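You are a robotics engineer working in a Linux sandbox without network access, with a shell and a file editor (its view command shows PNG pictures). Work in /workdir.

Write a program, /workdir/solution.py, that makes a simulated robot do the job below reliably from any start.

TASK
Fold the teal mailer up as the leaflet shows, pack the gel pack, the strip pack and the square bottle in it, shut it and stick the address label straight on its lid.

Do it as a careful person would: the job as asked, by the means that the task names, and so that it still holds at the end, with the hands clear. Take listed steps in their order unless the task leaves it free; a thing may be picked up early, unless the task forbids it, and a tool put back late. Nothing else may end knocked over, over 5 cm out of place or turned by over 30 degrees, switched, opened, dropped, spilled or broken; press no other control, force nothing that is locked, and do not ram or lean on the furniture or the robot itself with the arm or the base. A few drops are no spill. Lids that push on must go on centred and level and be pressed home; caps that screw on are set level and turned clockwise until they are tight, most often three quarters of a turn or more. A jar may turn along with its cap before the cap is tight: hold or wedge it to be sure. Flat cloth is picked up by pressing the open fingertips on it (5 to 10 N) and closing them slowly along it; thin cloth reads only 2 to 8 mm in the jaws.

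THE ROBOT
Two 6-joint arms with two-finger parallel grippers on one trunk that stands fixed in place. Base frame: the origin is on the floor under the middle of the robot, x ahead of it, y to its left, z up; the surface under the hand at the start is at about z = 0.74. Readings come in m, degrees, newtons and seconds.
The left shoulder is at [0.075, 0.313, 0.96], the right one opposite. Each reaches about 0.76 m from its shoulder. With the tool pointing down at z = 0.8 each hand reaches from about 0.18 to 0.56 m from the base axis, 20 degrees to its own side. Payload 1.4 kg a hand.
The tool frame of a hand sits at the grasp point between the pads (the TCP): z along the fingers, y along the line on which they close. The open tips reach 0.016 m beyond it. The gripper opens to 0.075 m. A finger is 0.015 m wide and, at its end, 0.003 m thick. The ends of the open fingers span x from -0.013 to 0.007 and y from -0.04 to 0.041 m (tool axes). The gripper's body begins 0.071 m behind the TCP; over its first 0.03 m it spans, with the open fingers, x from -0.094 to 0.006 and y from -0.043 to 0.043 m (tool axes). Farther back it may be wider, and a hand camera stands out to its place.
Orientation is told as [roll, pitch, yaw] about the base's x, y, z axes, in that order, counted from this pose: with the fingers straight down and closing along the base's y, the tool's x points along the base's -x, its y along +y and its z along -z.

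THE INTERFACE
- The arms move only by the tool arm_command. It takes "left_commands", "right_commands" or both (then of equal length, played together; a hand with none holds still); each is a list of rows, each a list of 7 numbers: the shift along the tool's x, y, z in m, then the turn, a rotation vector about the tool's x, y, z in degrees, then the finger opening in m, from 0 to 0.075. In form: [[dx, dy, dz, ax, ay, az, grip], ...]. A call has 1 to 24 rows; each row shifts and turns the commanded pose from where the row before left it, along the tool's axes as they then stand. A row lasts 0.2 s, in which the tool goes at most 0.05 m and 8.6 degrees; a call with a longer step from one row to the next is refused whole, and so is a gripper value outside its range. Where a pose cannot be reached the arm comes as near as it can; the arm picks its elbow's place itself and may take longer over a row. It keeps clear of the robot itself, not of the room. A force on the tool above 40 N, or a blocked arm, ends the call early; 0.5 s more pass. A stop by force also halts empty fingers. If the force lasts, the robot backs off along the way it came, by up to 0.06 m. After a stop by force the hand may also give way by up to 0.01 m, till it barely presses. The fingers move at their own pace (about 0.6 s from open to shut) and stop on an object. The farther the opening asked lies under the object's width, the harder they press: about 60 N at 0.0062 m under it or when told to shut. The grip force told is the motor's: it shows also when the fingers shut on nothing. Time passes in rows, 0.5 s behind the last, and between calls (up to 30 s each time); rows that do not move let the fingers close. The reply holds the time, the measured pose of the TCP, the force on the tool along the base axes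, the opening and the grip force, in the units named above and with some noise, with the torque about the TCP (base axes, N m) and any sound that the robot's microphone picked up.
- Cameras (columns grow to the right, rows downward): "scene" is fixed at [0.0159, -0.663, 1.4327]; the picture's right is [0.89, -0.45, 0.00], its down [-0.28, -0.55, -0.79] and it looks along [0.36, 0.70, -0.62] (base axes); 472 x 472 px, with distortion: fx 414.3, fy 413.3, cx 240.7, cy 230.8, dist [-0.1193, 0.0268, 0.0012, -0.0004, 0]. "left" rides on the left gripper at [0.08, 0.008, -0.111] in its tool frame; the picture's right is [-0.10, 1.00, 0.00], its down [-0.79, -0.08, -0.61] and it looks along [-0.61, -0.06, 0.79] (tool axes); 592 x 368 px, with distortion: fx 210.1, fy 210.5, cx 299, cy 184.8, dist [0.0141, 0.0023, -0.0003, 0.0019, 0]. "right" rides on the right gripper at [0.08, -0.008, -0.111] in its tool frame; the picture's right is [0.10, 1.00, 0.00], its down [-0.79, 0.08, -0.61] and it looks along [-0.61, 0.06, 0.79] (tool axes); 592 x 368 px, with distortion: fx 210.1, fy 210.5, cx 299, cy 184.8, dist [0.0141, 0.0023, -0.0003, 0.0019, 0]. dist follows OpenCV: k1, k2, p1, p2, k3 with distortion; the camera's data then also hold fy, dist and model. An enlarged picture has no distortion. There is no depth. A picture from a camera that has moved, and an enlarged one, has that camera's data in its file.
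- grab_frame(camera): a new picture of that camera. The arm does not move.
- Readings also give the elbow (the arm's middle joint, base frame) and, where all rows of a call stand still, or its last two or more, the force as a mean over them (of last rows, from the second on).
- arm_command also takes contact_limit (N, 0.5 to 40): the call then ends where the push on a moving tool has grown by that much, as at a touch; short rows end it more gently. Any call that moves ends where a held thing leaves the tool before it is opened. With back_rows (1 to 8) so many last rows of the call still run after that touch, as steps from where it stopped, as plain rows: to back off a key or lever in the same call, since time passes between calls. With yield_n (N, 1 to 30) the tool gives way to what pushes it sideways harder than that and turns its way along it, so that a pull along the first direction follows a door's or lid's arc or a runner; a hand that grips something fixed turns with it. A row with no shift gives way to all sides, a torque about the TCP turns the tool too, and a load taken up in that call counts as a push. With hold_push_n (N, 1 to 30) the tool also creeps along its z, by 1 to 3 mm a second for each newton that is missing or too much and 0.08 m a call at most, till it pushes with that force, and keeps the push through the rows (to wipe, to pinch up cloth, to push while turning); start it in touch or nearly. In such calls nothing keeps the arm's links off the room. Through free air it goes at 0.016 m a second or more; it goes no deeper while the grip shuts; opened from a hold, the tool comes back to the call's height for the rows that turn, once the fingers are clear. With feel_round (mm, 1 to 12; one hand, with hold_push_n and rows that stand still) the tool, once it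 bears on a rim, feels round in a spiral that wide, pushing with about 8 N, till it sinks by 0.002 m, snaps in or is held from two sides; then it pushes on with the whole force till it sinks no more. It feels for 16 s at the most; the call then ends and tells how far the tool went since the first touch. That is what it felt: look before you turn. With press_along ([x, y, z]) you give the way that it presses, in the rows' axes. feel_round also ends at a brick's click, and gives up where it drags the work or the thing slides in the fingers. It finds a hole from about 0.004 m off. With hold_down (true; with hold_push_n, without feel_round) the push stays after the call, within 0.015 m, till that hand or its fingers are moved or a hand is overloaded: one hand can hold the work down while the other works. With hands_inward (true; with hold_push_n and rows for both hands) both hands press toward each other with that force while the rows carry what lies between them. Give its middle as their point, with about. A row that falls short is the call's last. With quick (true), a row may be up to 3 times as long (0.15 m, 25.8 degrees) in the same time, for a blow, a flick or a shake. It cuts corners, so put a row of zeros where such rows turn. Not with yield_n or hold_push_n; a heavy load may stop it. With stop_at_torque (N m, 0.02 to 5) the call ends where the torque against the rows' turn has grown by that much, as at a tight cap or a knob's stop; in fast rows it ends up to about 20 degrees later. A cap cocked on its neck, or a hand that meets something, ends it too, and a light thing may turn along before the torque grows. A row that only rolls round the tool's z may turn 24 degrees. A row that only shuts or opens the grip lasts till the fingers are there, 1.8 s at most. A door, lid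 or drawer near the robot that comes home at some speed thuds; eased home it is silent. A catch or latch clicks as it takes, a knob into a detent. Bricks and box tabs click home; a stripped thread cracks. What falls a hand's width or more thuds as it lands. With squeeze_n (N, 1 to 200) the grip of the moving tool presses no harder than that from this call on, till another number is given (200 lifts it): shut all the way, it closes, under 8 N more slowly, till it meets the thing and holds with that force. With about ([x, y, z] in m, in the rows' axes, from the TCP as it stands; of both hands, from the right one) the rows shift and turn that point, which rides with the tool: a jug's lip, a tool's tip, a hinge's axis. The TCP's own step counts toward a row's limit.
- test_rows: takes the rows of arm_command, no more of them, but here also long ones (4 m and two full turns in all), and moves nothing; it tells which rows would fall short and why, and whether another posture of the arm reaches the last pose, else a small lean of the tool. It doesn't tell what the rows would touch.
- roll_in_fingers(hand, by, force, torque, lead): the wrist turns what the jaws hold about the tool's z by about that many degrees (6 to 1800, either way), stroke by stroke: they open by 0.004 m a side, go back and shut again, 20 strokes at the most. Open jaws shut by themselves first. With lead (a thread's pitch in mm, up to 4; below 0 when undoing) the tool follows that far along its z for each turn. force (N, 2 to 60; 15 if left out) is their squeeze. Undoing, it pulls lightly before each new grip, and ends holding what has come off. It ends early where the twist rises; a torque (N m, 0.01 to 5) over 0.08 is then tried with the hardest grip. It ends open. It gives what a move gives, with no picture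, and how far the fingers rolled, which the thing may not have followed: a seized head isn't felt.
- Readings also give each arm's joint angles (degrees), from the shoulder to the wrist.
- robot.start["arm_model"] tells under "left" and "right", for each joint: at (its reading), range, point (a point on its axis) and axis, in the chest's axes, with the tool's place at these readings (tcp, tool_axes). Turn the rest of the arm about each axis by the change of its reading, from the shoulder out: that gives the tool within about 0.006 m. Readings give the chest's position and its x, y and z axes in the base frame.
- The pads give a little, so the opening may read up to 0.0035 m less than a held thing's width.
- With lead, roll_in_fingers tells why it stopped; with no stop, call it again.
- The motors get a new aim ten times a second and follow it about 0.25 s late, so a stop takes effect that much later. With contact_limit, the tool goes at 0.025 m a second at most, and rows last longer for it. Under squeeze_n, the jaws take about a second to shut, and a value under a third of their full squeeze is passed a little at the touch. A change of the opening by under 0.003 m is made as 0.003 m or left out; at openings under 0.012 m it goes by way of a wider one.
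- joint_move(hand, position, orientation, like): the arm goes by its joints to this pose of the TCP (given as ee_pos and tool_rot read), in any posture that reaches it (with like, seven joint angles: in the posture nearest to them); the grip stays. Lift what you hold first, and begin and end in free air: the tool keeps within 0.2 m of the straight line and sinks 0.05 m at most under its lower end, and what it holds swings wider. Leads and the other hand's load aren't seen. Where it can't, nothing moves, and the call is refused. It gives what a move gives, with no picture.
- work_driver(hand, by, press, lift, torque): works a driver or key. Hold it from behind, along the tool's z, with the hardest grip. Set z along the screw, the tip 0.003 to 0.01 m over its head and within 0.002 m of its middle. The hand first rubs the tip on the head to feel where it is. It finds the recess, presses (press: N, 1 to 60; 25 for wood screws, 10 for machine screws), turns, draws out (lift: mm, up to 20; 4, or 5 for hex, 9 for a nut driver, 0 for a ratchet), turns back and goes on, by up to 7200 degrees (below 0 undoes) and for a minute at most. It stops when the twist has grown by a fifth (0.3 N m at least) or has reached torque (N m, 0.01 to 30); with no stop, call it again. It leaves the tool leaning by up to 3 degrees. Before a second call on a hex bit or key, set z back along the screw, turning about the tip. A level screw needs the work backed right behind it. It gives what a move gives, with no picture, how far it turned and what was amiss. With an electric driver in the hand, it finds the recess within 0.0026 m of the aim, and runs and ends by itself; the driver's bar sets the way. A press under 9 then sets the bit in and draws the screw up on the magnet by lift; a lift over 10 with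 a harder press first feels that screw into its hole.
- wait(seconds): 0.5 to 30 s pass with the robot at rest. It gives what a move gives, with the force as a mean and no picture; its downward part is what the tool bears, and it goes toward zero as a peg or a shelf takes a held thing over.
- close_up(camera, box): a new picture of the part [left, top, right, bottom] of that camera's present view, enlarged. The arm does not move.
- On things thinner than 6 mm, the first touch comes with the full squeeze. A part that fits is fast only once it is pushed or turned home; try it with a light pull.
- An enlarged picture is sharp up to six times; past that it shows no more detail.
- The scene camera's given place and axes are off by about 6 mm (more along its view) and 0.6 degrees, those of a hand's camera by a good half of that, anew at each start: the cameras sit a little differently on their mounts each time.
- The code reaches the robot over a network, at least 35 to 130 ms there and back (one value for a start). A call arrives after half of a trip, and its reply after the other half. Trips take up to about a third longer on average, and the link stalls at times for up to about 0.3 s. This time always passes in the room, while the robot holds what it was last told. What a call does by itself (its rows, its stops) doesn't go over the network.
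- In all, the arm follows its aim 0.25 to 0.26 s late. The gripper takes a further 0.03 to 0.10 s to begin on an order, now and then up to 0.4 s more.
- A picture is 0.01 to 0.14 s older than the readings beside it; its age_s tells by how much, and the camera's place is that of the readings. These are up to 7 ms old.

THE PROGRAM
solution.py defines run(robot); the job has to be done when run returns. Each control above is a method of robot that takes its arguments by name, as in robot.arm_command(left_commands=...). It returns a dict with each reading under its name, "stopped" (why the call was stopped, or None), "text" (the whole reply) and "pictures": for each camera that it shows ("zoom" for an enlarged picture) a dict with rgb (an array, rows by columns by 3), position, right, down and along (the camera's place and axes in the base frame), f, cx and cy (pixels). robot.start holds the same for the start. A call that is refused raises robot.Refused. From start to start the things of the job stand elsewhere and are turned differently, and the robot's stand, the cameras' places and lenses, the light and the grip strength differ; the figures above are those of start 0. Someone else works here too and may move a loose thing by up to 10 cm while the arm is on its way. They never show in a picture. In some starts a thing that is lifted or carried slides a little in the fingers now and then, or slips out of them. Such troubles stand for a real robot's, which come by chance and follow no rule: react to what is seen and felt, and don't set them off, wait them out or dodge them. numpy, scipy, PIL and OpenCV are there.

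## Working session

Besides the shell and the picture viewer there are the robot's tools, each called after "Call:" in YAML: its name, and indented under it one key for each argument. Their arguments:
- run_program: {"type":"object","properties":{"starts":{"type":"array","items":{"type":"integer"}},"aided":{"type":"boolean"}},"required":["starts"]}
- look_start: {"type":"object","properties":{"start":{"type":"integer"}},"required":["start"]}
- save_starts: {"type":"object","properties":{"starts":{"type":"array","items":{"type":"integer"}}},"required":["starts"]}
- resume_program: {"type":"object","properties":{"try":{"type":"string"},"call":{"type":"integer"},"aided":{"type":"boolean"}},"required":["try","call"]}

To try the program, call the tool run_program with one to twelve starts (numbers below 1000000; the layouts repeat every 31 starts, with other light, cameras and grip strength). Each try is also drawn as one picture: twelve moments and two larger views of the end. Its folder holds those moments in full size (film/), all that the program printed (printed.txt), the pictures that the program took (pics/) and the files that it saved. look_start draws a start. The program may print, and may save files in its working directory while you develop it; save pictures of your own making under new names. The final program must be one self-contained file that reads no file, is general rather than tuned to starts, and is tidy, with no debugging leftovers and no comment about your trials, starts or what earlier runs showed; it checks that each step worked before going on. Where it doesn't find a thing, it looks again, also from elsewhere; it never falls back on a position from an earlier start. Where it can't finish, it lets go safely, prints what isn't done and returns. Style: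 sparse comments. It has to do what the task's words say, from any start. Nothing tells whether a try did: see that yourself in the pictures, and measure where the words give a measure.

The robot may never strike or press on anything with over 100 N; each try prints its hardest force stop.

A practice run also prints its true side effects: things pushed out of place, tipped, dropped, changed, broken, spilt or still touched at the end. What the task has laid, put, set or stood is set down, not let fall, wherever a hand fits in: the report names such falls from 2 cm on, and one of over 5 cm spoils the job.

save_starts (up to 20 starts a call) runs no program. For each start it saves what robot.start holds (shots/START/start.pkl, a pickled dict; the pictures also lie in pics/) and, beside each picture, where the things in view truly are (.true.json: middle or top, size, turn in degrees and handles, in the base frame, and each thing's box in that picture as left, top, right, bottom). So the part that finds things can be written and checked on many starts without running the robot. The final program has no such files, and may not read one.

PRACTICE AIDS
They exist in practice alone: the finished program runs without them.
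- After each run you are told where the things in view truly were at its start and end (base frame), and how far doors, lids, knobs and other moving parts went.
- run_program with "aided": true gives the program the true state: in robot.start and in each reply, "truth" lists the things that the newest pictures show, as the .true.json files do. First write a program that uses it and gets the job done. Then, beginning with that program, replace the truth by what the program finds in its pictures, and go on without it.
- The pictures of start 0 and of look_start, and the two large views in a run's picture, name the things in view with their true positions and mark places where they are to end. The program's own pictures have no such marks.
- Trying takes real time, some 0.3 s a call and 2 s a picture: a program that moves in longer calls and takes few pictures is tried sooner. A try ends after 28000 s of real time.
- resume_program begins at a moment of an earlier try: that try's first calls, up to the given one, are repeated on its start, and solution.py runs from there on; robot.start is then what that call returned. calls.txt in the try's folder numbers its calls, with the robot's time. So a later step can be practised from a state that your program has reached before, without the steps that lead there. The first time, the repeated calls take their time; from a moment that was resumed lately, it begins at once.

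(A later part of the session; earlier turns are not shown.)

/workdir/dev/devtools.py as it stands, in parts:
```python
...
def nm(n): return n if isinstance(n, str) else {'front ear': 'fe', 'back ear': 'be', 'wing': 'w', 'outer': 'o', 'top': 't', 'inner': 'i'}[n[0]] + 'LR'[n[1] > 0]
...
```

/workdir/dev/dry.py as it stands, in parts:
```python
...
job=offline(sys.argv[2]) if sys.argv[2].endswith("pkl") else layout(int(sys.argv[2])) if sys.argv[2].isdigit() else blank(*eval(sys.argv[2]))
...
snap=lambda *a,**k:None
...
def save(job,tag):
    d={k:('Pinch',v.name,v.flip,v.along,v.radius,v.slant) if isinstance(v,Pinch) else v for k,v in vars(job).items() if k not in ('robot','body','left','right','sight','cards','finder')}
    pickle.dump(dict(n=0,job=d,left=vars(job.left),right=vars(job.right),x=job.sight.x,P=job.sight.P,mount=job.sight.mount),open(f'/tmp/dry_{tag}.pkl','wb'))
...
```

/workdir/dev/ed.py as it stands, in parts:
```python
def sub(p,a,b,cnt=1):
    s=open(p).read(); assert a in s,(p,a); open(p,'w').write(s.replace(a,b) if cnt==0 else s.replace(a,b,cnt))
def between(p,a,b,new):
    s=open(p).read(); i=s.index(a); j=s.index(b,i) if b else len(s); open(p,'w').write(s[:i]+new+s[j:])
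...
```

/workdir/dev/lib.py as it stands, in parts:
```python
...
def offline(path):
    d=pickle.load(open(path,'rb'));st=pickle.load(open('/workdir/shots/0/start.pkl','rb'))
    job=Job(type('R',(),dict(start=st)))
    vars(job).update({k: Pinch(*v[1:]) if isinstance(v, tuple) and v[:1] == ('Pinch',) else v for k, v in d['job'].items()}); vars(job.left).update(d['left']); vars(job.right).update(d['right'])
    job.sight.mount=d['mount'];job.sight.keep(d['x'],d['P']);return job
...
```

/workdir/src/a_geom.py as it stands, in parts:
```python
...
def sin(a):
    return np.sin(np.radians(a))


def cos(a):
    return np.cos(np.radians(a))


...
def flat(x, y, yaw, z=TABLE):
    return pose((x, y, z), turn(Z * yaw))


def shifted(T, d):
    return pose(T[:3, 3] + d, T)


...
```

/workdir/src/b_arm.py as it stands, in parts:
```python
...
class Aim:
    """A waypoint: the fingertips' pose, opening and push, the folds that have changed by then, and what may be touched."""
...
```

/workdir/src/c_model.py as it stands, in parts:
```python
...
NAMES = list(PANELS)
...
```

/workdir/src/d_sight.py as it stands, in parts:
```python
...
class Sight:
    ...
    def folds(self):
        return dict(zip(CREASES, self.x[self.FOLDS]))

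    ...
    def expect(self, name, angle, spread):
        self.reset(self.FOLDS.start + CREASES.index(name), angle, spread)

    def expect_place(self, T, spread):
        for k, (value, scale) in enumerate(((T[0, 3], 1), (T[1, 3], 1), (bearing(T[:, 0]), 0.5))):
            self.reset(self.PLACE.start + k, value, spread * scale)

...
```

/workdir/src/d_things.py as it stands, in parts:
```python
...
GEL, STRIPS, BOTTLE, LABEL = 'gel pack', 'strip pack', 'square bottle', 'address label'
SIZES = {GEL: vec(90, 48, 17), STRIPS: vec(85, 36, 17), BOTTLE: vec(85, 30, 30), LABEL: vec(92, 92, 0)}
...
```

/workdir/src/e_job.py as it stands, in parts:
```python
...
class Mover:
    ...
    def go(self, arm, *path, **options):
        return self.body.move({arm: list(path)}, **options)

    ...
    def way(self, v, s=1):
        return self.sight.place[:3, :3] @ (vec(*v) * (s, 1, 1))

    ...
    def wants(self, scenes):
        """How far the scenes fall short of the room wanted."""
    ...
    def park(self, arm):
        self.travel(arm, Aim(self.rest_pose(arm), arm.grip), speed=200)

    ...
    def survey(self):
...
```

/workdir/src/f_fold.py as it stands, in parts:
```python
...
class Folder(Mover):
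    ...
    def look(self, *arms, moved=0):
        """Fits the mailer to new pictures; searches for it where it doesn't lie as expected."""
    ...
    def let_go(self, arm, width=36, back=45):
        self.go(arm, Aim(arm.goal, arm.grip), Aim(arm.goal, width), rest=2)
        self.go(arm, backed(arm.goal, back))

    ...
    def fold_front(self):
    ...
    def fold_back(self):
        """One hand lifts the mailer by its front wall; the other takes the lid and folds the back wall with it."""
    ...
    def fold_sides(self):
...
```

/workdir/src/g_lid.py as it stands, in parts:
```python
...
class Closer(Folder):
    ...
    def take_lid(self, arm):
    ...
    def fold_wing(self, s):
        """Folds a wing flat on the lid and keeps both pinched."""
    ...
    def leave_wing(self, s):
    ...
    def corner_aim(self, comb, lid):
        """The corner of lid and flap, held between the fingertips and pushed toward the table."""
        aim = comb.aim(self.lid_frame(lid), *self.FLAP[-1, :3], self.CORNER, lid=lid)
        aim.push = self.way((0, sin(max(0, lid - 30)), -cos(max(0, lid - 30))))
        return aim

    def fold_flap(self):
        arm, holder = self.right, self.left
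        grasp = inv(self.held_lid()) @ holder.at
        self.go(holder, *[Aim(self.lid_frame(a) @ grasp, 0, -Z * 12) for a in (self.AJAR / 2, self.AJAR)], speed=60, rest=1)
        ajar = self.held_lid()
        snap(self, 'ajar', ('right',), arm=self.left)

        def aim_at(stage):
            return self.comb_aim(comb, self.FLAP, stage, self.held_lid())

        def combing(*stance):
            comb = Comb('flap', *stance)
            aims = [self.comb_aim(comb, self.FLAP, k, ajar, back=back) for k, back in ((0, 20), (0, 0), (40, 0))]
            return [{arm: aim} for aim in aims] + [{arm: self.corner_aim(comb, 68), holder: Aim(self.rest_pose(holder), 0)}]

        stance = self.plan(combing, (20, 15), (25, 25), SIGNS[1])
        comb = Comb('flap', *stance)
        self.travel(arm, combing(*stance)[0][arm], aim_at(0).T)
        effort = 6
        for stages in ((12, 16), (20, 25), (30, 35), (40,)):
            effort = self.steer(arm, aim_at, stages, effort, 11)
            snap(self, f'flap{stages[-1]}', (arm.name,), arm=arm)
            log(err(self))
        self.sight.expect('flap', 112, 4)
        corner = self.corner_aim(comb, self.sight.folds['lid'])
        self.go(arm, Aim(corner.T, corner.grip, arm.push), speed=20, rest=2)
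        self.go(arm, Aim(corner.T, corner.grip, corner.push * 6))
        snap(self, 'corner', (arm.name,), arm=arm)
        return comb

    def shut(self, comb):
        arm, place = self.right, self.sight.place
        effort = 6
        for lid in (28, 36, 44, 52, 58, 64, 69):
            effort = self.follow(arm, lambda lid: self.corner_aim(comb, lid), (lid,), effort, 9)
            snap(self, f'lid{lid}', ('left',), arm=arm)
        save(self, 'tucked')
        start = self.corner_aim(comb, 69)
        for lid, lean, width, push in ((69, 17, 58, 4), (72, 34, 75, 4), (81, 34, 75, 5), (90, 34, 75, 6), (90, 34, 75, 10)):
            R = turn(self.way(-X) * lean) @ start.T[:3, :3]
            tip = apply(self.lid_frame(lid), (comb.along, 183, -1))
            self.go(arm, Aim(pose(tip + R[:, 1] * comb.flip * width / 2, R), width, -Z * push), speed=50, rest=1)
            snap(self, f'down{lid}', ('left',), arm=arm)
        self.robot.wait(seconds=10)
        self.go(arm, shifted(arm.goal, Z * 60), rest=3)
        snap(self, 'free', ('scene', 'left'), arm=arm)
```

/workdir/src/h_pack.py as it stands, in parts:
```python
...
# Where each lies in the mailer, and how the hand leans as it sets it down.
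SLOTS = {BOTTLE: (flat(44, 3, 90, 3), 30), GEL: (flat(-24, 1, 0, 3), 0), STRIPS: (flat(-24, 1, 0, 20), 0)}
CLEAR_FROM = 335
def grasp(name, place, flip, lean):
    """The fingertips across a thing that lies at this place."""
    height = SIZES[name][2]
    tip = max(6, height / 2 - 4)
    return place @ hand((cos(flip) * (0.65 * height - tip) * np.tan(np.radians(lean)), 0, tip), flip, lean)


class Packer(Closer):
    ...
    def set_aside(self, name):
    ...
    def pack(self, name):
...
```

```bash
cd /workdir && cat dev/devtools.py dev/dry.py dev/build.py dev/dryall.sh dev/logs.sh dev/show.sh dev/ed.py dev/lib.py; cat exp/e49.py exp/e42.py
```

```text
import pickle, time, traceback
np.set_printoptions(precision=1, suppress=True, linewidth=200)
_LOG = open('log.txt', 'w')
class Spy:
    def __init__(self, robot):
        self.r = robot; self.start = robot.start; self.Refused = robot.Refused; self.n = 0; self.base = 0; self.truth = {}; self.last = robot.start
        self.take(robot.start)
    def take(self, r):
        self.fresh = {t['name']: t for t in r.get('truth', [])}
        self.truth.update(self.fresh)
    def __getattr__(self, name):
        def call(**k):
            self.n += 1
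            r = getattr(self.r, name)(**k)
            self.take(r)
            if 'clock' in r: self.last = r
            odd = [l for l in r['text'].split('\n') if not l.startswith(('left_', 'right_', 'chest', 'clock', 'right joints', 'left joints')) and 'times; it has' not in l and 'stops so far' not in l and l.strip()]
            if (odd or r['stopped']) and name not in ('grab_frame',): log('   !', name, (r['stopped'] or '')[:70], [o[:150] for o in odd if not o.startswith('stopped')])
            return r
        return call
SPY = None
def log(*a):
    a = [round(float(v), 2) if isinstance(v, (float, np.floating)) else v for v in a]
    print(f'[{SPY.n}]' if SPY else '', *a, file=_LOG, flush=True)
SHORT = {'teal mailer ' + k: v for k, v in {'front wall': 'front', 'back wall': 'back', 'lid': 'lid', 'tuck flap': 'flap'}.items()}
for _s, _n in ((1, 'right'), (-1, 'left')):
    for _k, _v in {'front ear': 'front ear', 'back ear': 'back ear', 'lid wing': 'wing', 'outer wall': 'outer', 'wall top': 'top', 'inner wall': 'inner'}.items():
        SHORT[f'teal mailer {_n} {_k}'] = (_v, _s)
def nm(n): return n if isinstance(n, str) else {'front ear': 'fe', 'back ear': 'be', 'wing': 'w', 'outer': 'o', 'top': 't', 'inner': 'i'}[n[0]] + 'LR'[n[1] > 0]
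def true_folds(fresh=True): return {SHORT[k]: t['now'] for k, t in (SPY.fresh if fresh else SPY.truth).items() if k in SHORT}
def truth_line():
    m = SPY.truth.get('teal mailer')
    if not m: return ''
    return f"{m['centre']} {m['yaw']} t{m['tilt']} " + ' '.join(f'{nm(k)}={v:.0f}' for k, v in true_folds().items() if abs(v) > .5)
def state(job, arm):
    B = inv(job.sight.place)
    return f"{arm.name[0]} at {apply(B, arm.at[:3, 3])} goal {apply(B, arm.goal[:3, 3])} F {B[:3, :3] @ arm.force} w {arm.width:.1f}"
def snap(job, tag, cams=('scene',), focus=None, arm=None):
    got = {}
    for cam in cams:
        if cam == 'scene':
            c, r = focus or ((0, 40, 40), 170)
            shot = job.sight.zoom('scene', apply(job.sight.place, vec(*c) + r * np.vstack([np.eye(3), -np.eye(3)]) * (1, 1, .6)), 0)
        else: shot = job.sight.shoot(cam)
        got.update(SPY.fresh)
        im = np.ascontiguousarray(shot.rgb[..., ::-1]).astype('u1')
        if cam != 'scene': im = np.ascontiguousarray(im[::-1, ::-1])
        cv2.imwrite(f's{SPY.n:03d}_{tag}.jpg', im)
    SPY.fresh = got
    log(tag, truth_line(), '|', state(job, arm) if arm else '')
def save(job, tag):
    d = {k: v for k, v in vars(job).items() if k not in ('robot', 'body', 'left', 'right', 'sight', 'cards', 'finder')}
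    d = {k: ('Pinch', v.name, v.flip, v.along, v.radius, v.slant) if isinstance(v, Pinch) else v for k, v in d.items()}
    pickle.dump(dict(n=SPY.n + SPY.base, job=d, left=vars(job.left), right=vars(job.right), x=job.sight.x, P=job.sight.P, mount=job.sight.mount,
                     pictures={c: {**p, 'rgb': np.asarray(p['rgb']).shape} for c, p in SPY.start['pictures'].items()}), open(f'state_{tag}.pkl', 'wb'))
    log('SAVED', tag)
def restore(blob):
    import base64
    r = SPY.wait(seconds=0.5)
    d = min((pickle.loads(base64.b64decode(b)) for b in blob), key=lambda d: sum(np.linalg.norm(Arm(n, r).read[:3, 3] - d[n]['read'][:3, 3]) for n in SIDE))
    SPY.base = d['n']
    SPY.start = {**r, 'pictures': {c: {**p, 'rgb': np.zeros(p['rgb'], 'u1')} for c, p in d['pictures'].items()}}
    job = Job(SPY)
    vars(job).update({k: Pinch(*v[1:]) if isinstance(v, tuple) and v[:1] == ('Pinch',) else v for k, v in d['job'].items()}); vars(job.left).update(d['left']); vars(job.right).update(d['right'])
    job.sight.mount = d['mount']; job.sight.keep(d['x'], d['P']); job.body.note(r)
    return job
def run(robot):
    global SPY
    SPY = Spy(robot); t0 = time.time()
    try:
        experiment(restore(BLOB) if BLOB else Job(SPY))
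    except Exception:
        log(traceback.format_exc()); print('EXC')
    log('real', time.time() - t0, 'cpu', time.process_time())
import os
START = int(os.getcwd().split('start')[-1]) if 'start' in os.getcwd() else 0
def ang(*names): f = true_folds(); return ','.join(f'{f[n]:.0f}' if n in f else '?' for n in names)
def tf(name): return true_folds(False).get(name, 0)
def sync(job, place=True, cam='scene'):
    """take the folds (and the place if it has moved) from the truth"""
    for k, v in true_folds(False).items(): job.sight.expect(k, v, 3)
    m = SPY.truth['teal mailer']; T = flat(m['centre'][0] * 1000, m['centre'][1] * 1000, m['yaw'])
    d = inv(job.sight.place) @ T
    if np.linalg.norm(d[:2, 3]) > 4 or abs(bearing(d[:, 0])) > 1.6: job.sight.expect_place(T, 3); log('moved', d[:2, 3], bearing(d[:, 0]))
def wrench(job, arm):
    q = inverse(arm.side, arm.read)[0]; given = inverse(arm.side, arm.sent)[0] - q
    tau = (given - FRICTION * arm.slack) * STIFFNESS
    W = np.array([rotvec(forward(arm.side, q + d) @ inv(forward(arm.side, q))) for d in np.eye(6) / 100]) * 100
    s = np.linalg.lstsq(np.c_[levers(arm.side, q), W * 100] / (STIFFNESS * FRICTION)[:, None], tau / (STIFFNESS * FRICTION), rcond=0.02)[0]
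    B = job.sight.place[:3, :3].T
    return f"F{B @ s[:3]} M{(B @ s[3:] * 10).round()}cNm ft{(B @ SPY.last[arm.name + '_ft_torque'] * 100).round()} dR{B @ rotvec(arm.goal @ inv(arm.at))} dp{B @ (arm.goal - arm.at)[:3, 3]} w{arm.width:.1f}"
def look(job, cam, spread=6):
    S = job.sight; shot = S.shoot(cam); old = S.place
    for k, v in true_folds(False).items(): S.expect(k, v, 2)
    S.expect_place(S.place, spread); r = S.fit([shot], (14, 10, 6, 4, 3)); d = inv(old) @ S.place
    log('look', cam, r, d[:3, 3], bearing(d[:, 0]))
def true_things(job, edge):
    job.edge = edge
    for n, size in (('gel pack', (90, 48, 17)), ('strip pack', (85, 36, 17)), ('square bottle', (85, 30, 30))):
        t = SPY.truth.get(n)
        if t: job.things[n] = solid(pose(np.array(t['centre']) * 1000, turn(Z * t['yaw'])), size)
    t = SPY.truth['address label']; T = pose(np.array(t['centre']) * 1000, turn(Z * t['yaw']))
    job.things['feeder'] = solid(T @ pose((0, 25, -37)), (120, 143, 75), 15)
def err(job):
    if 'teal mailer' not in SPY.truth: return ''
    m = SPY.truth['teal mailer']; d = inv(flat(m['centre'][0] * 1000, m['centre'][1] * 1000, m['yaw'])) @ job.sight.place
    f = job.sight.folds
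    return f"err {d[:3, 3]} {bearing(d[:, 0]):.1f} " + ' '.join(f'{nm(k)}={v:.0f}({f[k] - v:+.0f})' for k, v in true_folds(False).items() if abs(v) > 3 or abs(f[k] - v) > 3)
def why(job, scenes):
    out = []; R = job.room(scenes); k = 0
    for i, scene in enumerate(scenes):
        parts = job.obstacles({k: v for aim in scene.values() for k, v in aim.folds.items()})
        for arm, aim in scene.items():
            for c in np.nonzero(R[k] < job.ROOM * 0.6)[0]:
                what = ['reach', 'table', 'trunk', 'casing', 'finger', 'arms'][c]
                me = Posture(arm.side, aim.T, aim.grip)
                if c == 3: what += ':' + min((g, nm(n) if n in PANELS else str(n), w) for n, p in parts.items() for g, w in ((hand_gaps(aim.T, aim.grip, p)[0], ''), (me.link_gap(p), '*')))[1]
                if c == 4: what += ':' + min((hand_gaps(aim.T, aim.grip, p)[1], nm(n) if n in PANELS else str(n)) for n, p in parts.items() if n not in aim.touch)[1]
                if c == 0: what += str(inverse(arm.side, aim.T)[0].round())
                out.append(f'{i}{arm.name[0]}.{what}={R[k, c]:.0f}')
            k += 1
    return ' '.join(out[:8])
def off(name, place):
    t = SPY.truth.get(name)
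    if place is None or not t: return ''
    return f"at {place[:3, 3] - Z * TABLE} off {place[:2, 3] - np.array(t['centre'][:2]) * 1000} {wrap(bearing(place[:, 0]) - t['yaw'], 360 if name == LABEL else 180):.1f}"
def keep_shots(job, tag, shots):
    out = [dict(camera=s.camera, picture={**s.picture, 'rgb': cv2.imencode('.png', np.asarray(s.picture['rgb']))[1]}, hands=s.hands, T=s.T) for s in shots]
    pickle.dump(dict(shots=out, truth=dict(SPY.truth), x=job.sight.x, P=job.sight.P, mount=job.sight.mount), open(f'shots_{SPY.n:03d}_{tag}.pkl', 'wb'))
#END
"""dry.py exp/eN.py state.pkl : runs an experiment with a perfect fake robot"""
import sys,time
exec(open('/workdir/dev/lib.py').read())
job=offline(sys.argv[2]) if sys.argv[2].endswith("pkl") else layout(int(sys.argv[2])) if sys.argv[2].isdigit() else blank(*eval(sys.argv[2]))
class Fake:
    start=job.robot.start; Refused=RuntimeError; t=0; truth={}; n=0; last=start
    def arm_command(self,**k): Fake.t+=.6+.2*len(k.get('left_commands') or k.get('right_commands')); return dict(stopped=None,text='')
    def wait(self,seconds): Fake.t+=seconds
    def joint_move(self,**k): return dict(stopped=None,text='')
    def grab_frame(self,camera): return self.start
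    def close_up(self,camera,box): return dict(pictures=dict(zoom=self.start['pictures'][camera]))
SPY=job.robot=job.body.robot=job.sight.robot=Fake()
WIDTH=[4]
Packer.spot=lambda s,n:True
Packer.holds=lambda s,n:True
_pry=Folder.pry_front
def _p(s):
    WIDTH[0]=70; _pry(s); WIDTH[0]=4
Folder.pry_front=_p
def _note(self,r):
    self.clicks+=1
    for a in (self.left,self.right): a.read=a.wanted; a.width=a.grip if a.grip>8 else WIDTH[0]
    return r
Body.note=_note
Sight.fit=lambda self,*a,**k:1
Shot.overlap=lambda self,place,folds:-abs(folds["front"]-52)
_move=Body.move
def _mv(self,paths,**k):
    if '-v' in sys.argv:
        n=max(map(len,paths.values()))
        sc=[{a:(lambda m:m if isinstance(m,Aim) else Aim(m))(p[min(i,len(p)-1)]) for a,p in paths.items()} for i in range(n)]
        for s in sc:
            for a,m in s.items():
                if m.grip is None: s[a]=Aim(m.T,a.grip,m.push,m.folds)
        print('   move',sys._getframe(1).f_back.f_lineno,[a.name for a in paths],job.room(sc).min(0).round())
    return _move(self,paths,**k)
Body.move=_mv
exec('def why'+open('/workdir/dev/devtools.py').read().split('def why')[1].split('#END')[0])
exec('def nm'+open('/workdir/dev/devtools.py').read().split('def nm')[1].split('\n')[0])
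START=0;tf=lambda n:0;Mover.survey=lambda s:None
snap=lambda *a,**k:None
keep_shots=off=err=truth_line=state=wrench=ang=lambda *a,**k:''
def true_things(job,edge): job.edge=edge
def save(job,tag):
    d={k:('Pinch',v.name,v.flip,v.along,v.radius,v.slant) if isinstance(v,Pinch) else v for k,v in vars(job).items() if k not in ('robot','body','left','right','sight','cards','finder')}
    pickle.dump(dict(n=0,job=d,left=vars(job.left),right=vars(job.right),x=job.sight.x,P=job.sight.P,mount=job.sight.mount),open(f'/tmp/dry_{tag}.pkl','wb'))
_log=log
def log(*a):
    if a[0] not in ('follow','look','pry','picked','packed','steer','pinch','clicks','front taken',''): _log(*a)
exec(open(sys.argv[1]).read())
t0=time.time()
try: experiment(job)
finally: print('robot time',round(Fake.t),'cpu',round(time.time()-t0,1))
import sys,glob,base64,pickle
src=''.join(open(f).read() for f in sorted(glob.glob('src/*.py')))
blob=None
if len(sys.argv)>2:
    blob=[]
    for p in sys.argv[2:]:
        raw=open(p,'rb').read();blob.append(base64.b64encode(raw));print(p,'resume at call',pickle.loads(raw)['n'])
open('solution.py','w').write(src+open('dev/devtools.py').read()+f'\nBLOB={blob!r}\n'+open(sys.argv[1]).read())
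compile(open('solution.py').read(),'s','exec')
#!/bin/bash
# usage: dryall.sh exp threshold [layouts]
cd /workdir; e=$1; th=$2; shift; shift
export OMP_NUM_THREADS=1 OPENBLAS_NUM_THREADS=1
echo ${@:-$(seq 0 30)} | tr ' ' '\n' | xargs -P2 -I{} sh -c "python3 dev/dry.py $e {} > /tmp/dry_{}.txt 2>&1"
for k in ${@:-$(seq 0 30)}; do python3 - $k $th <<'P'
import sys,re
k,th=sys.argv[1],float(sys.argv[2]); L=open(f'/tmp/dry_{k}.txt').read().split('\n'); out=[]
for l in L:
    m=re.match(r'plan (\w+) \[(.*?)\] \[.*?\] ([\d.]+) ?(.*)',l)
    if m and float(m[3])>th: out.append(f"{m[1]}[{' '.join(m[2].replace('.','').split())}] {m[3]} {m[4]}")
    elif l.startswith('route') and float(l.split()[2])>3*th: out.append(re.sub(' +',' ',l))
    elif re.match(r'\w*(Failure|Error)',l): out.append('!! '+l)
print(k,'|'.join(out)[:600], '' if any('!!' in o for o in out) else L[-2][11:])
P
done
#!/bin/bash
# usage: logs.sh [grep -v pattern]; logs of the newest run
cd /workdir; n=$(ls runs | sort | tail -1 | cut -d_ -f1); date +%T
for d in runs/${n}_*; do echo "== $d"; grep -Ev "${1:-\] (calib|fit|blank) }" $d/log.txt | cut -c1-${W:-220}; done
#!/bin/bash
# usage: show.sh [start] [cols] [scale] [glob]
cd /workdir; d=$(ls -d runs/*_start${1:-*} | sort | tail -1); echo $d; date +%T; sed -E 's/ (fe|be|o|t|i)[LR]=(79|8[0-9]|9[0-9]|10[01])//g; s/ +/ /g' $d/log.txt | cut -c1-${W:-260}
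rm -f pics/m.png; ls $d/${4:-s*}.jpg >/dev/null 2>&1 && python3 dev/mont.py pics/m.png ${2:-5} ${3:-0.65} $d/${4:-s*}.jpg
def sub(p,a,b,cnt=1):
    s=open(p).read(); assert a in s,(p,a); open(p,'w').write(s.replace(a,b) if cnt==0 else s.replace(a,b,cnt))
def between(p,a,b,new):
    s=open(p).read(); i=s.index(a); j=s.index(b,i) if b else len(s); open(p,'w').write(s[:i]+new+s[j:])
A,B,M,R,D,E,F=('/workdir/src/'+n+'.py' for n in 'a_geom b_arm c_model c_room d_sight e_job f_fold'.split())
G='/workdir/src/g_lid.py'
import glob,pickle,sys
exec(''.join(open(f).read() for f in sorted(glob.glob('/workdir/src/*.py'))))
np.set_printoptions(precision=1,suppress=True,linewidth=200)
def offline(path):
    d=pickle.load(open(path,'rb'));st=pickle.load(open('/workdir/shots/0/start.pkl','rb'))
    job=Job(type('R',(),dict(start=st)))
    vars(job).update({k: Pinch(*v[1:]) if isinstance(v, tuple) and v[:1] == ('Pinch',) else v for k, v in d['job'].items()}); vars(job.left).update(d['left']); vars(job.right).update(d['right'])
    job.sight.mount=d['mount'];job.sight.keep(d['x'],d['P']);return job
def log(*a): print(*[round(float(v),2) if isinstance(v,(float,np.floating)) else v for v in a])
def blank(x=450,y=0,yaw=-90,folds={}):
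    job=Job(type('R',(),dict(start=pickle.load(open('/workdir/shots/0/start.pkl','rb')))))
    job.sight.expect_place(flat(x,y,yaw),1)
    for k,v in folds.items(): job.sight.expect(k,v,1)
    for a in (job.left,job.right): a.restart(job.rest_pose(a));a.read=a.wanted;a.grip=0
    return job
def layout(k):
    """A dry job on a layout, from the truth."""
    T=pickle.load(open('/workdir/dev/layouts.pkl','rb'))[k]; m=T['teal mailer']
    job=blank(m['centre'][0]*1000,m['centre'][1]*1000,m['yaw'])
    job.edge=200 if k in (4,7,8,17,18,20,21) else 250 if k in (0,5,22,23,24,27) else 350 if k in (6,12,14,15,28,29,30) else 300
    for n in SIZES: job.note_thing(n,flat(T[n]['centre'][0]*1000,T[n]['centre'][1]*1000,T[n]['yaw'],TABLE+75*(n==LABEL)))
    job.things['border']=np.vstack([block((job.edge+460,),range(-250,250,12),(TABLE,)),block(range(job.edge+30,700,12),(590,),(TABLE,))])
    return job
def experiment(job):
    job.survey()
    save(job, 'cal')
    for name in sorted(SLOTS, key=lambda n: np.hypot(job.places[n][0, 3] - 60, job.places[n][1, 3] - 400)): job.set_aside(name)
    job.park(job.left)
    save(job, 'clear')
    job.fold_front()
    save(job, 'front')
    job.fold_back()
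    save(job, 'back')
    job.fold_side(1)
    job.take_side(1)
    save(job, 'right')
    job.fold_side(-1)
    job.let_go(job.right); job.park(job.right); job.park(job.left)
    job.look(job.left, job.right, moved=8)
    save(job, 'tray')
def experiment(job):
    job.take_lid(job.left)
    job.fold_wing(1)
    job.let_go(job.left, 40, 75)
    job.fold_wing(-1)
    job.leave_wing(1)
    save(job, 'wings')
    comb = job.fold_flap()
    job.leave_wing(-1)
    job.shut(comb)
```

```bash
cd /workdir && grep -l "down90" runs/*/log.txt | tail -3; d=$(grep -l "down90" runs/*/log.txt | tail -1); sed -E 's/ (fe|be|o|t|i)[LR]=(79|8[0-9]|9[0-9]|10[01])//g; s/ +/ /g' $d | cut -c1-230
```

```text
runs/063_start6/log.txt
runs/065_start6/log.txt
runs/067_start6/log.txt
[1] plan taking [-1. 55. 35.] [ 17. 177. 248. 17. 20. 50.] 0.55 
[4] plan combing [ -1. 158. 53.] [ 6. 95. 227. 13. 9. 50.] 0.0 
[8] steer 12 2 [-1.8 0.9 0.2] 2.61 [ 1.1 -0.1 2.3]
[10] steer 16 1 [-2.2 0.1 -0.2] 3.59 [-0.5 0.5 0.6]
[11] wing16 [0.4, 0.005, 0.741] -92.0 t0 wR=23 wL=-1 lid=-2 back=90 | r at [114.3 56.3 105.2] goal [112.1 56.6 105. ] F [-3.4 -2.6 0. ] w 23.3
[12] steer 20 0 [-1.2 2.6 0.4] 3.57 [-0.4 0.4 -0.1]
[13] steer 25 0 [2.5 3.3 2.9] 2.49 [-0.1 0.1 0.8]
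[14] steer 30 0 [1.6 2.2 1.5] 1.83 [-0.1 0.2 0.9]
[15] wing30 [0.4, 0.005, 0.742] -92.0 t0 wR=100 wL=-1 lid=-3 back=90 | r at [ 84.7 48.9 103.8] goal [ 86.3 51. 105.3] F [-2.7 0.4 -0.1] w 50.3
[16] steer 40 0 [-2.8 -1.1 1.9] 2.22 [-0.3 -0.4 0.1]
[17] steer 50 0 [-2.6 -0.3 0.4] 2.66 [-0.7 -0.5 -0.2]
[18] wing50 [0.402, 0.004, 0.745] -91.0 t4 wR=158 wL=-1 lid=2 back=90 | r at [ 62.2 55.1 104.7] goal [ 59.6 51.2 105.1] F [-2.8 1.8 -0.8] w 27.5
[20] squeezed [0.401, 0.004, 0.746] -91.0 t4 wR=172 wL=-1 lid=3 back=90 | r at [ 60. 52.5 104.7] goal [ 56.2 55.5 105.1] F [-2. 0.2 -0.7] w 6.0
[21] err [ 2.5 7.2 -0. ] 0.6(+10) wR=172(+0)(+10)(-0)(-10)(-0)(-9) lid=3(-5) back=90(+0) front=89(-4)(+0)
[23] plan combing [ 1. 158. 48.] [ 6. 78. 207. 16. 5. 50.] 0.0 
[27] steer 12 1 [-0.4 -1. 3.3] 3.93 [-1.5 -0.2 2. ]
[28] steer 16 0 [-0.2 1.2 2.8] 3.69 [-1. -0.2 1.6]
[29] wing16 [0.396, 0.003, 0.742] -89.0 t0 wR=172 wL=38 lid=-2 | l at [-111.9 54.5 102.6] goal [-112.1 56.5 105.4] F [ 1.8 -3. 1.4] w 23.6
[31] steer 20 1 [-2.2 3.7 -1. ] 1.59 [0.2 0.2 0.7]
[32] steer 25 0 [ 1.8 -0.3 1.5] 2.01 [0.1 0.2 0.4]
[33] steer 30 0 [-1. 3.1 2. ] 1.51 [0.1 0.4 0.7]
[34] wing30 [0.398, 0.004, 0.742] -90.0 t1 wR=172 wL=102 lid=-1 | l at [-85.3 47.6 103.5] goal [-86.2 48.5 105.5] F [ 2.3 0.3 -0.1] w 49.6
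[35] steer 40 0 [0.9 0.6 2.4] 1.45 [ 0. -0. 0.4]
[36] steer 50 0 [2.9 1.3 0.8] 2.28 [ 0.7 -0.3 -0.2]
[37] wing50 [0.401, 0.005, 0.744] -91.0 t3 wR=172 wL=150 | l at [-62.4 53.6 104.6] goal [-59.4 51.5 105.4] F [ 1.9 0.6 -0.5] w 26.8
[39] squeezed [0.398, 0.004, 0.743] -90.0 t2 wR=172 wL=172 | l at [-61.8 52.5 104.5] goal [-56.2 55.7 105.4] F [ 2.9 0.3 -0.8] w 5.9
[40] err [ 0.9 6.3 -0. ] 0.9 wL=172(+0)(+10) wR=172(+0)(+10)(-0)(-10)(-0)(-9) back=90(+0) front=89(-4)(+0)(+0)
[43] wing [0.399, 0.003, 0.743] -90.0 t1 wL=172 wR=104 back=90 | r at [117.6 34.3 175. ] goal [118.8 34.6 178.5] F [ 2.1 -0.4 2.3] w 70.1
[43] SAVED wings
[45] ajar [0.399, 0.003, 0.741] -89.0 t0 wL=172 lid=18 wR=103 back=91 | l at [-62. 39.6 97.7] goal [-63.1 43.4 98.7] F [ -0. 0.2 -12.5] w 5.8
[45] plan combing [ 1. 25. 29.] [14. 84. 93. 29. 10. 24.] 0.0 
[50] steer 12 2 [-2.1 4.5 1.6] 4.16 [-0.4 -1.6 2.6]
[52] steer 16 1 [-1.5 0.9 -0.8] 5.21 [-1.2 0.1 0.5]
[53] flap16 [0.395, 0.003, 0.741] -92.0 t0 wL=172 flap=20 lid=23 back=91 wR=103 front=90 | r at [ 26. 8.3 189.5] goal [ 24.5 9.2 188.7] F [-1.7 -3.1 -5.2] w 35.5
[53] err [-0.4 -3.6 -0. ] -0.2 wL=172(+0)(+10) wR=103(-2)(+10)(-0)(-10)(-0)(-9) flap=20(-20) lid=23(-4) back=91(-1) front=90(-5)(+0)(+0)(+1)
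[54] steer 20 0 [-2.2 4.4 3. ] 4.68 [-0.1 0.1 -0.1]
[59] steer 25 4 [ 1.3 -0.1 -1.4] 2.51 [-0.4 1.5 -0.2]
[60] flap25 [0.396, 0.003, 0.741] -91.0 t0 wL=172 flap=59 lid=22 wR=103 back=91 front=90 | r at [ 23.2 9. 164.3] goal [ 24. 7.4 162.8] F [-1. 1.4 -2.8] w 51.2
[60] err [-0. -3. -0.] -0.5 wL=172(+0)(+10) wR=103(-2)(+10)(-0)(-10)(-0)(-9) flap=59(-59) lid=22(-3) back=91(-1) front=90(-5)(+0)(+0)(+1)
[62] steer 30 1 [ 1.9 0.3 -0.3] 3.89 [ 0.1 -0.1 -0. ]
[63] steer 35 0 [ 1.2 0.1 -0.4] 3.92 [ 0.2 -0. 0. ]
[64] flap35 [0.396, 0.003, 0.741] -91.0 t0 wL=172 flap=92 lid=22 wR=103 back=91 | r at [ 23.3 13.5 137.2] goal [ 24.6 13.1 136.8] F [ 0.7 1.5 -2.7] w 54.5
[64] err [ 0. -2.5 -0. ] -0.4 wL=172(+0)(+10) wR=103(-2)(+10)(-0)(-10)(-0)(-9) flap=92(-93) lid=22(-3) back=91(-1) front=90(-5)(+0)(+0)(+1)
[65] steer 40 0 [ 0.8 0.9 -0. ] 3.96 [0.2 0.1 0.1]
[66] flap40 [0.398, 0.002, 0.741] -90.0 t0 wL=172 flap=105 lid=21 wR=103 back=91 | r at [ 23.7 16.6 128.9] goal [ 24.2 14.7 128.6] F [ 0.2 2.4 -2.8] w 50.8
[66] err [-0.5 -2.4 -0. ] -0.7 wL=172(+0)(+10) wR=103(-2)(+10)(-0)(-10)(-0)(-9) flap=105(-105) lid=21(-2) back=91(-1) front=90(-5)(+0)(+0)(+1)
[69] corner [0.399, 0.002, 0.741] -90.0 t0 wL=172 flap=116 lid=21 wR=103 back=91 | r at [ 22.2 17.7 130. ] goal [ 24.5 11.8 130.5] F [ 0. -1.2 -5.6] w 38.8
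[72] wing [0.398, 0.002, 0.741] -90.0 t0 flap=116 lid=21 wR=103 wL=108 back=91 front=90 | l at [-124.1 -1.7 164.5] goal [-124.1 -1.7 164.9] F [-2.1 -1.2 2. ] w 69.6
[73] follow 28 2.95 6.38 r at [ 22.7 5.6 121.6] goal [ 24.5 0.8 122.8] F [ 0.3 -0.5 -5. ] w 38.5
[74] lid28 [0.398, 0.002, 0.741] -90.0 t0 flap=116 lid=31 wR=103 wL=108 back=91 front=90 | r at [ 22.7 5.6 121.6] goal [ 24.5 0.8 122.8] F [ 0.3 -0.5 -5. ] w 38.5
[75] follow 36 2.18 6.64 r at [ 23.1 -2.5 113.2] goal [ 24.5 -7.4 114.7] F [ 0.6 -0.1 -5. ] w 38.4
[76] lid36 [0.398, 0.002, 0.741] -90.0 t0 flap=116 lid=39 wR=103 wL=108 front=90 back=91 | r at [ 23.1 -2.5 113.2] goal [ 24.5 -7.4 114.7] F [ 0.6 -0.1 -5. ] w 38.4
[77] follow 44 1.65 6.83 r at [ 24.3 -8.8 103.7] goal [ 24.5 -14.5 105.7] F [ 0.7 0.2 -4. ] w 38.4
[78] lid44 [0.398, 0.002, 0.741] -90.0 t0 flap=116 lid=47 wR=103 front=90 wL=103 back=91 | r at [ 24.3 -8.8 103.7] goal [ 24.5 -14.5 105.7] F [ 0.7 0.2 -4. ] w 38.4
[79] follow 52 1.08 6.95 r at [ 24.9 -13.7 93.6] goal [ 24.5 -20.3 95.7] F [ 1.3 0.3 -2.4] w 38.4
[80] lid52 [0.399, 0.002, 0.741] -90.0 t0 flap=115 lid=56 wR=103 front=90 back=91 wL=103 | r at [ 24.9 -13.7 93.6] goal [ 24.5 -20.3 95.7] F [ 1.3 0.3 -2.4] w 38.4
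[81] follow 58 -0.25 6.92 r at [ 28.4 -17.2 85. ] goal [ 24.5 -23.7 87.7] F [ 1.2 -0.1 -1. ] w 38.2
[82] lid58 [0.401, -0.003, 0.741] -90.0 t0 flap=112 lid=63 wR=103 front=90 back=91 wL=103 | r at [ 28.4 -17.2 85. ] goal [ 24.5 -23.7 87.7] F [ 1.2 -0.1 -1. ] w 38.2
[83] follow 64 -0.19 6.9 r at [ 30.3 -20.2 77.7] goal [ 24.5 -26.2 79.4] F [ 1.6 -0.7 0. ] w 38.2
[84] lid64 [0.405, -0.005, 0.741] -90.0 t0 flap=105 lid=70 front=90 wR=103 back=91 wL=103 | r at [ 30.3 -20.2 77.7] goal [ 24.5 -26.2 79.4] F [ 1.6 -0.7 0. ] w 38.2
[85] ! arm_command stopped in row 1 (right hand): the held thing left the tool; the comma []
[85] follow 69 0.0 6.9 r at [ 29.3 -19.2 75.1] goal [ 29.3 -19.2 75.1] F [0. 0. 0.] w 37.7
[86] lid69 [0.409, -0.005, 0.741] -89.0 t0 flap=102 lid=72 front=90 wR=103 back=91 wL=103 | r at [ 29.3 -19.2 75.1] goal [ 29.3 -19.2 75.1] F [0. 0. 0.] w 37.7
[86] SAVED tucked
[88] down69 [0.399, -0.005, 0.741] -92.0 t0 flap=103 lid=70 front=90 wR=103 back=91 wL=103 | r at [ 28.9 -36.7 76.8] goal [ 24.5 -39.1 78.8] F [-1. -1. -4.1] w 57.9
[90] down72 [0.396, -0.007, 0.741] -93.0 t0 flap=101 lid=75 front=90 wR=103 back=91 wL=103 | r at [ 29.6 -47.6 78.4] goal [ 24.5 -50.3 83.8] F [ 0.1 -1.6 -0.4] w 74.7
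[92] down81 [0.396, -0.007, 0.741] -93.0 t0 flap=95 front=90 lid=84 wR=103 back=91 wL=103 | r at [ 28.7 -51. 67.3] goal [ 24.5 -53.2 73.1] F [-0.8 -1.1 -4.1] w 74.7
[94] down90 [0.396, -0.007, 0.741] -93.0 t0 front=89 flap=88 lid=91 wR=103 back=91 wL=103 | r at [ 28.8 -52.1 58.5] goal [ 24.5 -54.5 62. ] F [-1.6 -0.9 -6.7] w 74.6
[96] down90 [0.396, -0.007, 0.741] -93.0 t0 front=89 flap=88 lid=91 wR=103 back=91 wL=103 | r at [ 29.2 -52. 58.1] goal [ 24.5 -54.5 62. ] F [-0.6 -1.3 -7.5] w 74.6
[100] free [0.394, -0.009, 0.741] -94.0 t0 lid=91 front=89 flap=88 wR=103 back=91 | r at [ 24.9 -55.7 120.1] goal [ 24.5 -54.5 122. ] F [ 0.2 -0.1 2.2] w 74.6
[100] real 192.45 cpu 3.74
```

```bash
cd /workdir && cat > /tmp/p.py <<'E'
exec(open('/workdir/dev/ed.py').read())
H='/workdir/src/h_pack.py'
sub(G,"""        aim.push = self.way((0, sin(max(0, lid - 30)), -cos(max(0, lid - 30))))
""","""        slope = np.clip(lid - 30, 0, 20)
        aim.push = self.way((0, sin(slope), -cos(slope)))
""")
between(G,"        effort = 6\n        for lid in (28,","        save(self, 'tucked')","""        for lid, effort in zip((28, 36, 44, 52, 58, 64, 69), (6.5, 6.5, 6, 5, 4.5, 4, 3.5)):
            aim = self.corner_aim(comb, lid)
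            self.go(arm, Aim(aim.T, aim.grip, aim.push * effort), speed=90)
            snap(self, f'lid{lid}', ('left',), arm=arm)
""")
sub(G,"        arm, place = self.right, self.sight.place\n        for lid, effort","        arm = self.right\n        for lid, effort")
open(G,'a').write('''
    def close(self):
        self.take_lid(self.left)
        self.fold_wing(1)
        self.let_go(self.left, 40, 75)
        self.fold_wing(-1)
        self.leave_wing(1)
        save(self, 'wings')
        comb = self.fold_flap()
        self.leave_wing(-1)
        self.shut(comb)
''')
sub(H,"SLOTS = {BOTTLE: (flat(44, 3, 90, 3), 30), GEL: (flat(-24, 1, 0, 3), 0), STRIPS: (flat(-24, 1, 0, 20), 0)}",
"SLOTS = {GEL: (flat(-24, 1, 0, 3), 0), STRIPS: (flat(-26, 1, 0, 20), 0), BOTTLE: (flat(46, 4, 90, 3), 30)}")
E
python3 /tmp/p.py
cat > exp/e52.py <<'E'
def experiment(job):
    job.survey()
    save(job, 'cal')
    for name in sorted(SLOTS, key=lambda n: np.hypot(job.places[n][0, 3] - 60, job.places[n][1, 3] - 400)): job.set_aside(name)
    job.park(job.left)
    save(job, 'clear')
    job.fold_front()
    save(job, 'front')
    job.fold_back()
    save(job, 'back')
    job.fold_sides()
    save(job, 'tray')
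    for name in SLOTS: job.pack(name)
    job.park(job.left)
    job.look(job.left, job.right, moved=6)
    save(job, 'packed')
    job.close()
    job.park(job.right); job.park(job.left)
    snap(job, 'shut', ('scene', 'left', 'right'))
    save(job, 'shut')
E
time python3 dev/dry.py exp/e52.py 0 2>&1 | cut -c1-200
```

```text
plan moving [  0. 180.  10.] [19. 54. 71. 50. 49. 50.] 0.0 
plan moving [  0. 180.  10.] [ 21.  49. 161.  50.  25.  50.] 0.0 
plan moving [  0. 180.  10.] [ 30.  49. 242.  50.  50.  50.] 0.0 
plan cranking [  1. -38.  -8. 400. -40. -45.] [16. 15. 27. 50. 50. 33.] 0.0 
plan prying [ 1. -1.  1. 45.  0. 28.] [22. 34. 36. 50. 50. 50.] 0.0 
plan prying [ 1. -1.  1. 45.  0. 28.] [21. 34. 43. 50. 50. 50.] 0.0 
plan bringing [  1.  -1.  -1.  28. -17. 400. -40. -45.] [ 5. 16. 14. 50. 50. 19.] 0.11 
plan cranking [  1. -41. -14. 404. -40. -46.] [22. 14. 20. 50. 50. 20.] 0.0 
plan lifting [ -1.  44.   9. -71. 434. -67. -52.] [ 6.  9. 19.  3. 19. 50.] 1.12 1l.casing:wL=3 2l.casing:wL=3
plan holding [ 0. 57. -5. 16. 21. 87.] [ 25.   7. 131.   3.   3.  50.] 1.54 0l.table=7 0l.casing:wL=3 1l.casing:wL=3
plan tucking [360. -10. -75.] [20. 14. 63.  4.  4. 50.] 2.0 0l.casing:wL=4 1l.casing:wL=4 2l.casing:wL=4 3l.casing:wL=4
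plan sweeping [ 28.   0. 160.   0. 150.] [20. 32. 62. 30. 14. 50.] 0.0 
plan sweeping [ 38.   0. 180.   0. 145.] [ 20.  12. 174.  11.   7.  50.] 0.01 
plan pushing [ 70.   0.  15. 130.] [14. 70. 62. 50. 17. 50.] 0.0 
plan rolling [ 36. 361.   1. -63.] [ 8. 31. 61.  4.  5. 50.] 1.0 0l.casing:wL=4 1l.casing:wL=4
plan rolling [ 1. 31.] [ 8. 36. 98. 11.  4. 50.] 0.08 
plan taking [ -7. -23.] [57. 72. 99. 11.  3. 50.] 0.11 
plan tucking [375.  26. -98.] [14. 14. 21.  5.  2. 41.] 1.64 0r.finger:wR=2 1r.finger:wR=2 2r.finger:wR=2 3l.casing:wL=5 3r.finger:wR=2
plan sweeping [ 28.   0. 160.   0. 150.] [14. 32. 53. 50. 14. 41.] 0.0 
plan sweeping [ 38.  -4. 186.  -7. 140.] [  7.  12. 163.   9.   4.  47.] 0.09 
plan pushing [ 70.   0.  15. 130.] [ 7. 70. 64. 50. 19. 25.] 0.0 
plan rolling [ 36. 375.  33. -87.] [38. 36. 37.  5.  1. 23.] 1.8 0r.casing:wR=5 0r.finger:wR=1 1r.casing:wR=5 1r.finger:wR=1
plan rolling [-2. 32.] [22. 36. 38. 19.  5. 19.] 0.0 
plan packing [180.   0.  -1.] [ 10.  51. 151. -19.   6.  50.] 6.65 4l.casing:flap=-19
robot time 432 cpu 16.5
Traceback (most recent call last):
  File "/workdir/dev/dry.py", line 52, in <module>
    try: experiment(job)
         ~~~~~~~~~~^^^^^
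  File "<string>", line 13, in experiment
  File "<string>", line 1975, in pack
  File "<string>", line 1043, in plan
NoRoom: the hands have no room
real	0m16.996s
user	0m16.920s
sys	0m0.120s
```

```bash
cd /workdir && cat > /tmp/t.py <<'E'
exec(open('/workdir/dev/lib.py').read())
exec('def why'+open('/workdir/dev/devtools.py').read().split('def why')[1].split('#END')[0].split('def off')[0])
exec('def nm'+open('/workdir/dev/devtools.py').read().split('def nm')[1].split('\n')[0])
job=offline('/tmp/dry_tray.pkl')
print({nm(k):round(v) for k,v in job.sight.folds.items()})
job.sight.expect('back',90,1)
for x,y in ((390,0),(390,-60),(350,0),(430,0),(390,60)):
  for yaw in (-90,-75,-65,-55,-45):
    job.sight.expect_place(flat(x,y,yaw),1); out=[]
    for name,(slot,lean) in SLOTS.items():
        best=[]
        for flip in (0,180):
          for turned in (0,180):
            for l in range(-30,41,10):
                place=job.sight.place@slot@flat(0,0,flip+turned,0); T=grasp(name,place,flip,l); w=SIZES[name][1]
                sc=[{job.left:a} for a in (Aim(shifted(T,Z*75),w),Aim(T,w,touch=[*SLOTS,*NAMES]))]
                if flip==0: best.append((round(np.square(job.wants(sc)).sum(),1),turned,l))
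        out.append(sorted(best)[:2])
    print(x,y,yaw,str(out).replace('np.float64','').replace('(','').replace(')',';'))
E
python3 /tmp/t.py
```

```text
{'front': 90, 'back': 87, 'lid': 0, 'flap': 0, 'feR': 90, 'beR': 90, 'wR': 0, 'oR': 90, 'tR': 82, 'iR': 98, 'feL': 90, 'beL': 90, 'wL': 0, 'oL': 90, 'tL': 82, 'iL': 98}
390 0 -90 [[8.3;, 0, -10;, 11.1;, 0, 0;], [4.4;, 180, -30;, 8.6;, 0, -10;], [0.1;, 0, 40;, 2.7;, 0, 30;]]
390 0 -75 [[4.5;, 0, -10;, 7.5;, 0, 0;], [3.4;, 0, -10;, 5.4;, 0, 30;], [0.1;, 0, 40;, 0.1;, 180, -30;]]
390 0 -65 [[2.6;, 0, -10;, 4.4;, 0, 0;], [1.5;, 0, -10;, 2.6;, 0, 30;], [0.1;, 0, 40;, 0.1;, 180, -30;]]
390 0 -55 [[1.4;, 0, -10;, 2.0;, 0, 0;], [0.8;, 0, 30;, 0.9;, 0, 40;], [0.1;, 0, 40;, 0.1;, 180, -30;]]
390 0 -45 [[1.3;, 0, 0;, 1.3;, 0, 10;], [0.7;, 0, 0;, 0.7;, 0, 10;], [0.1;, 0, 40;, 0.1;, 180, -30;]]
390 -60 -90 [[9.9;, 0, 0;, 13.3;, 0, 30;], [9.1;, 0, 30;, 9.4;, 0, 20;], [0.1;, 0, 40;, 2.7;, 0, 30;]]
390 -60 -75 [[5.9;, 0, 0;, 6.9;, 0, 10;], [3.8;, 0, 30;, 4.3;, 0, 20;], [0.1;, 0, 40;, 0.2;, 180, -30;]]
390 -60 -65 [[3.0;, 0, 0;, 3.3;, 0, 40;], [1.4;, 0, 30;, 1.6;, 0, 40;], [0.1;, 0, 40;, 0.2;, 180, -30;]]
390 -60 -55 [[1.3;, 0, 0;, 1.3;, 0, 30;], [0.7;, 0, 0;, 0.7;, 0, 10;], [10.3;, 0, 40;, 11.4;, 180, -20;]]
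390 -60 -45 [[1.3;, 0, 0;, 1.3;, 0, 10;], [0.7;, 0, 0;, 0.7;, 0, 10;], [28.0;, 180, 10;, 28.2;, 180, 20;]]
350 0 -90 [[6.8;, 0, -10;, 9.2;, 0, -20;], [5.7;, 0, -20;, 6.6;, 180, -30;], [0.1;, 0, 40;, 2.7;, 0, 30;]]
350 0 -75 [[3.7;, 0, -10;, 6.3;, 0, 0;], [2.4;, 0, -10;, 4.5;, 0, 30;], [0.1;, 0, 40;, 0.1;, 180, -30;]]
350 0 -65 [[1.9;, 0, -10;, 3.3;, 0, 0;], [0.8;, 0, -10;, 1.8;, 0, 30;], [0.1;, 0, 40;, 0.1;, 180, -30;]]
350 0 -55 [[1.3;, 0, -10;, 1.4;, 0, 0;], [0.7;, 0, -10;, 0.7;, 0, 20;], [0.1;, 0, 40;, 0.1;, 180, -30;]]
350 0 -45 [[1.3;, 0, -10;, 1.3;, 0, 0;], [0.7;, 0, -10;, 0.7;, 0, 0;], [0.1;, 0, 40;, 0.1;, 180, -30;]]
430 0 -90 [[9.6;, 180, -30;, 10.4;, 180, -20;], [3.3;, 180, -30;, 8.6;, 180, -20;], [0.1;, 0, 40;, 2.7;, 0, 30;]]
430 0 -75 [[8.4;, 0, 0;, 10.2;, 0, 20;], [6.2;, 0, 30;, 6.7;, 0, 20;], [0.1;, 0, 40;, 0.1;, 180, -30;]]
430 0 -65 [[5.4;, 0, 0;, 6.3;, 0, 10;], [3.4;, 0, 30;, 3.9;, 0, 20;], [0.1;, 0, 40;, 0.1;, 180, -30;]]
430 0 -55 [[2.6;, 0, 0;, 2.9;, 0, 40;], [1.2;, 0, 30;, 1.3;, 0, 40;], [0.1;, 0, 40;, 0.1;, 180, -30;]]
430 0 -45 [[1.3;, 0, 0;, 1.3;, 0, 10;], [0.7;, 0, 0;, 0.7;, 0, 10;], [0.8;, 0, 40;, 2.1;, 180, -20;]]
390 60 -90 [[6.8;, 180, -20;, 9.5;, 180, -30;], [2.9;, 180, -30;, 4.7;, 180, -20;], [0.1;, 0, 40;, 2.7;, 0, 30;]]
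390 60 -75 [[5.7;, 0, -10;, 7.7;, 0, -20;], [4.6;, 0, -20;, 5.1;, 0, -10;], [0.1;, 0, 40;, 0.2;, 180, -30;]]
390 60 -65 [[3.7;, 0, -10;, 5.5;, 0, -20;], [2.4;, 0, -10;, 3.7;, 0, -20;], [0.1;, 0, 40;, 0.1;, 180, -30;]]
390 60 -55 [[1.9;, 0, -10;, 3.3;, 0, 0;], [0.8;, 0, -10;, 1.8;, 0, 30;], [0.1;, 0, 40;, 0.1;, 180, -30;]]
390 60 -45 [[1.3;, 0, -10;, 1.4;, 0, 0;], [0.7;, 0, -10;, 0.7;, 0, 20;], [0.1;, 0, 40;, 0.1;, 180, -30;]]
```

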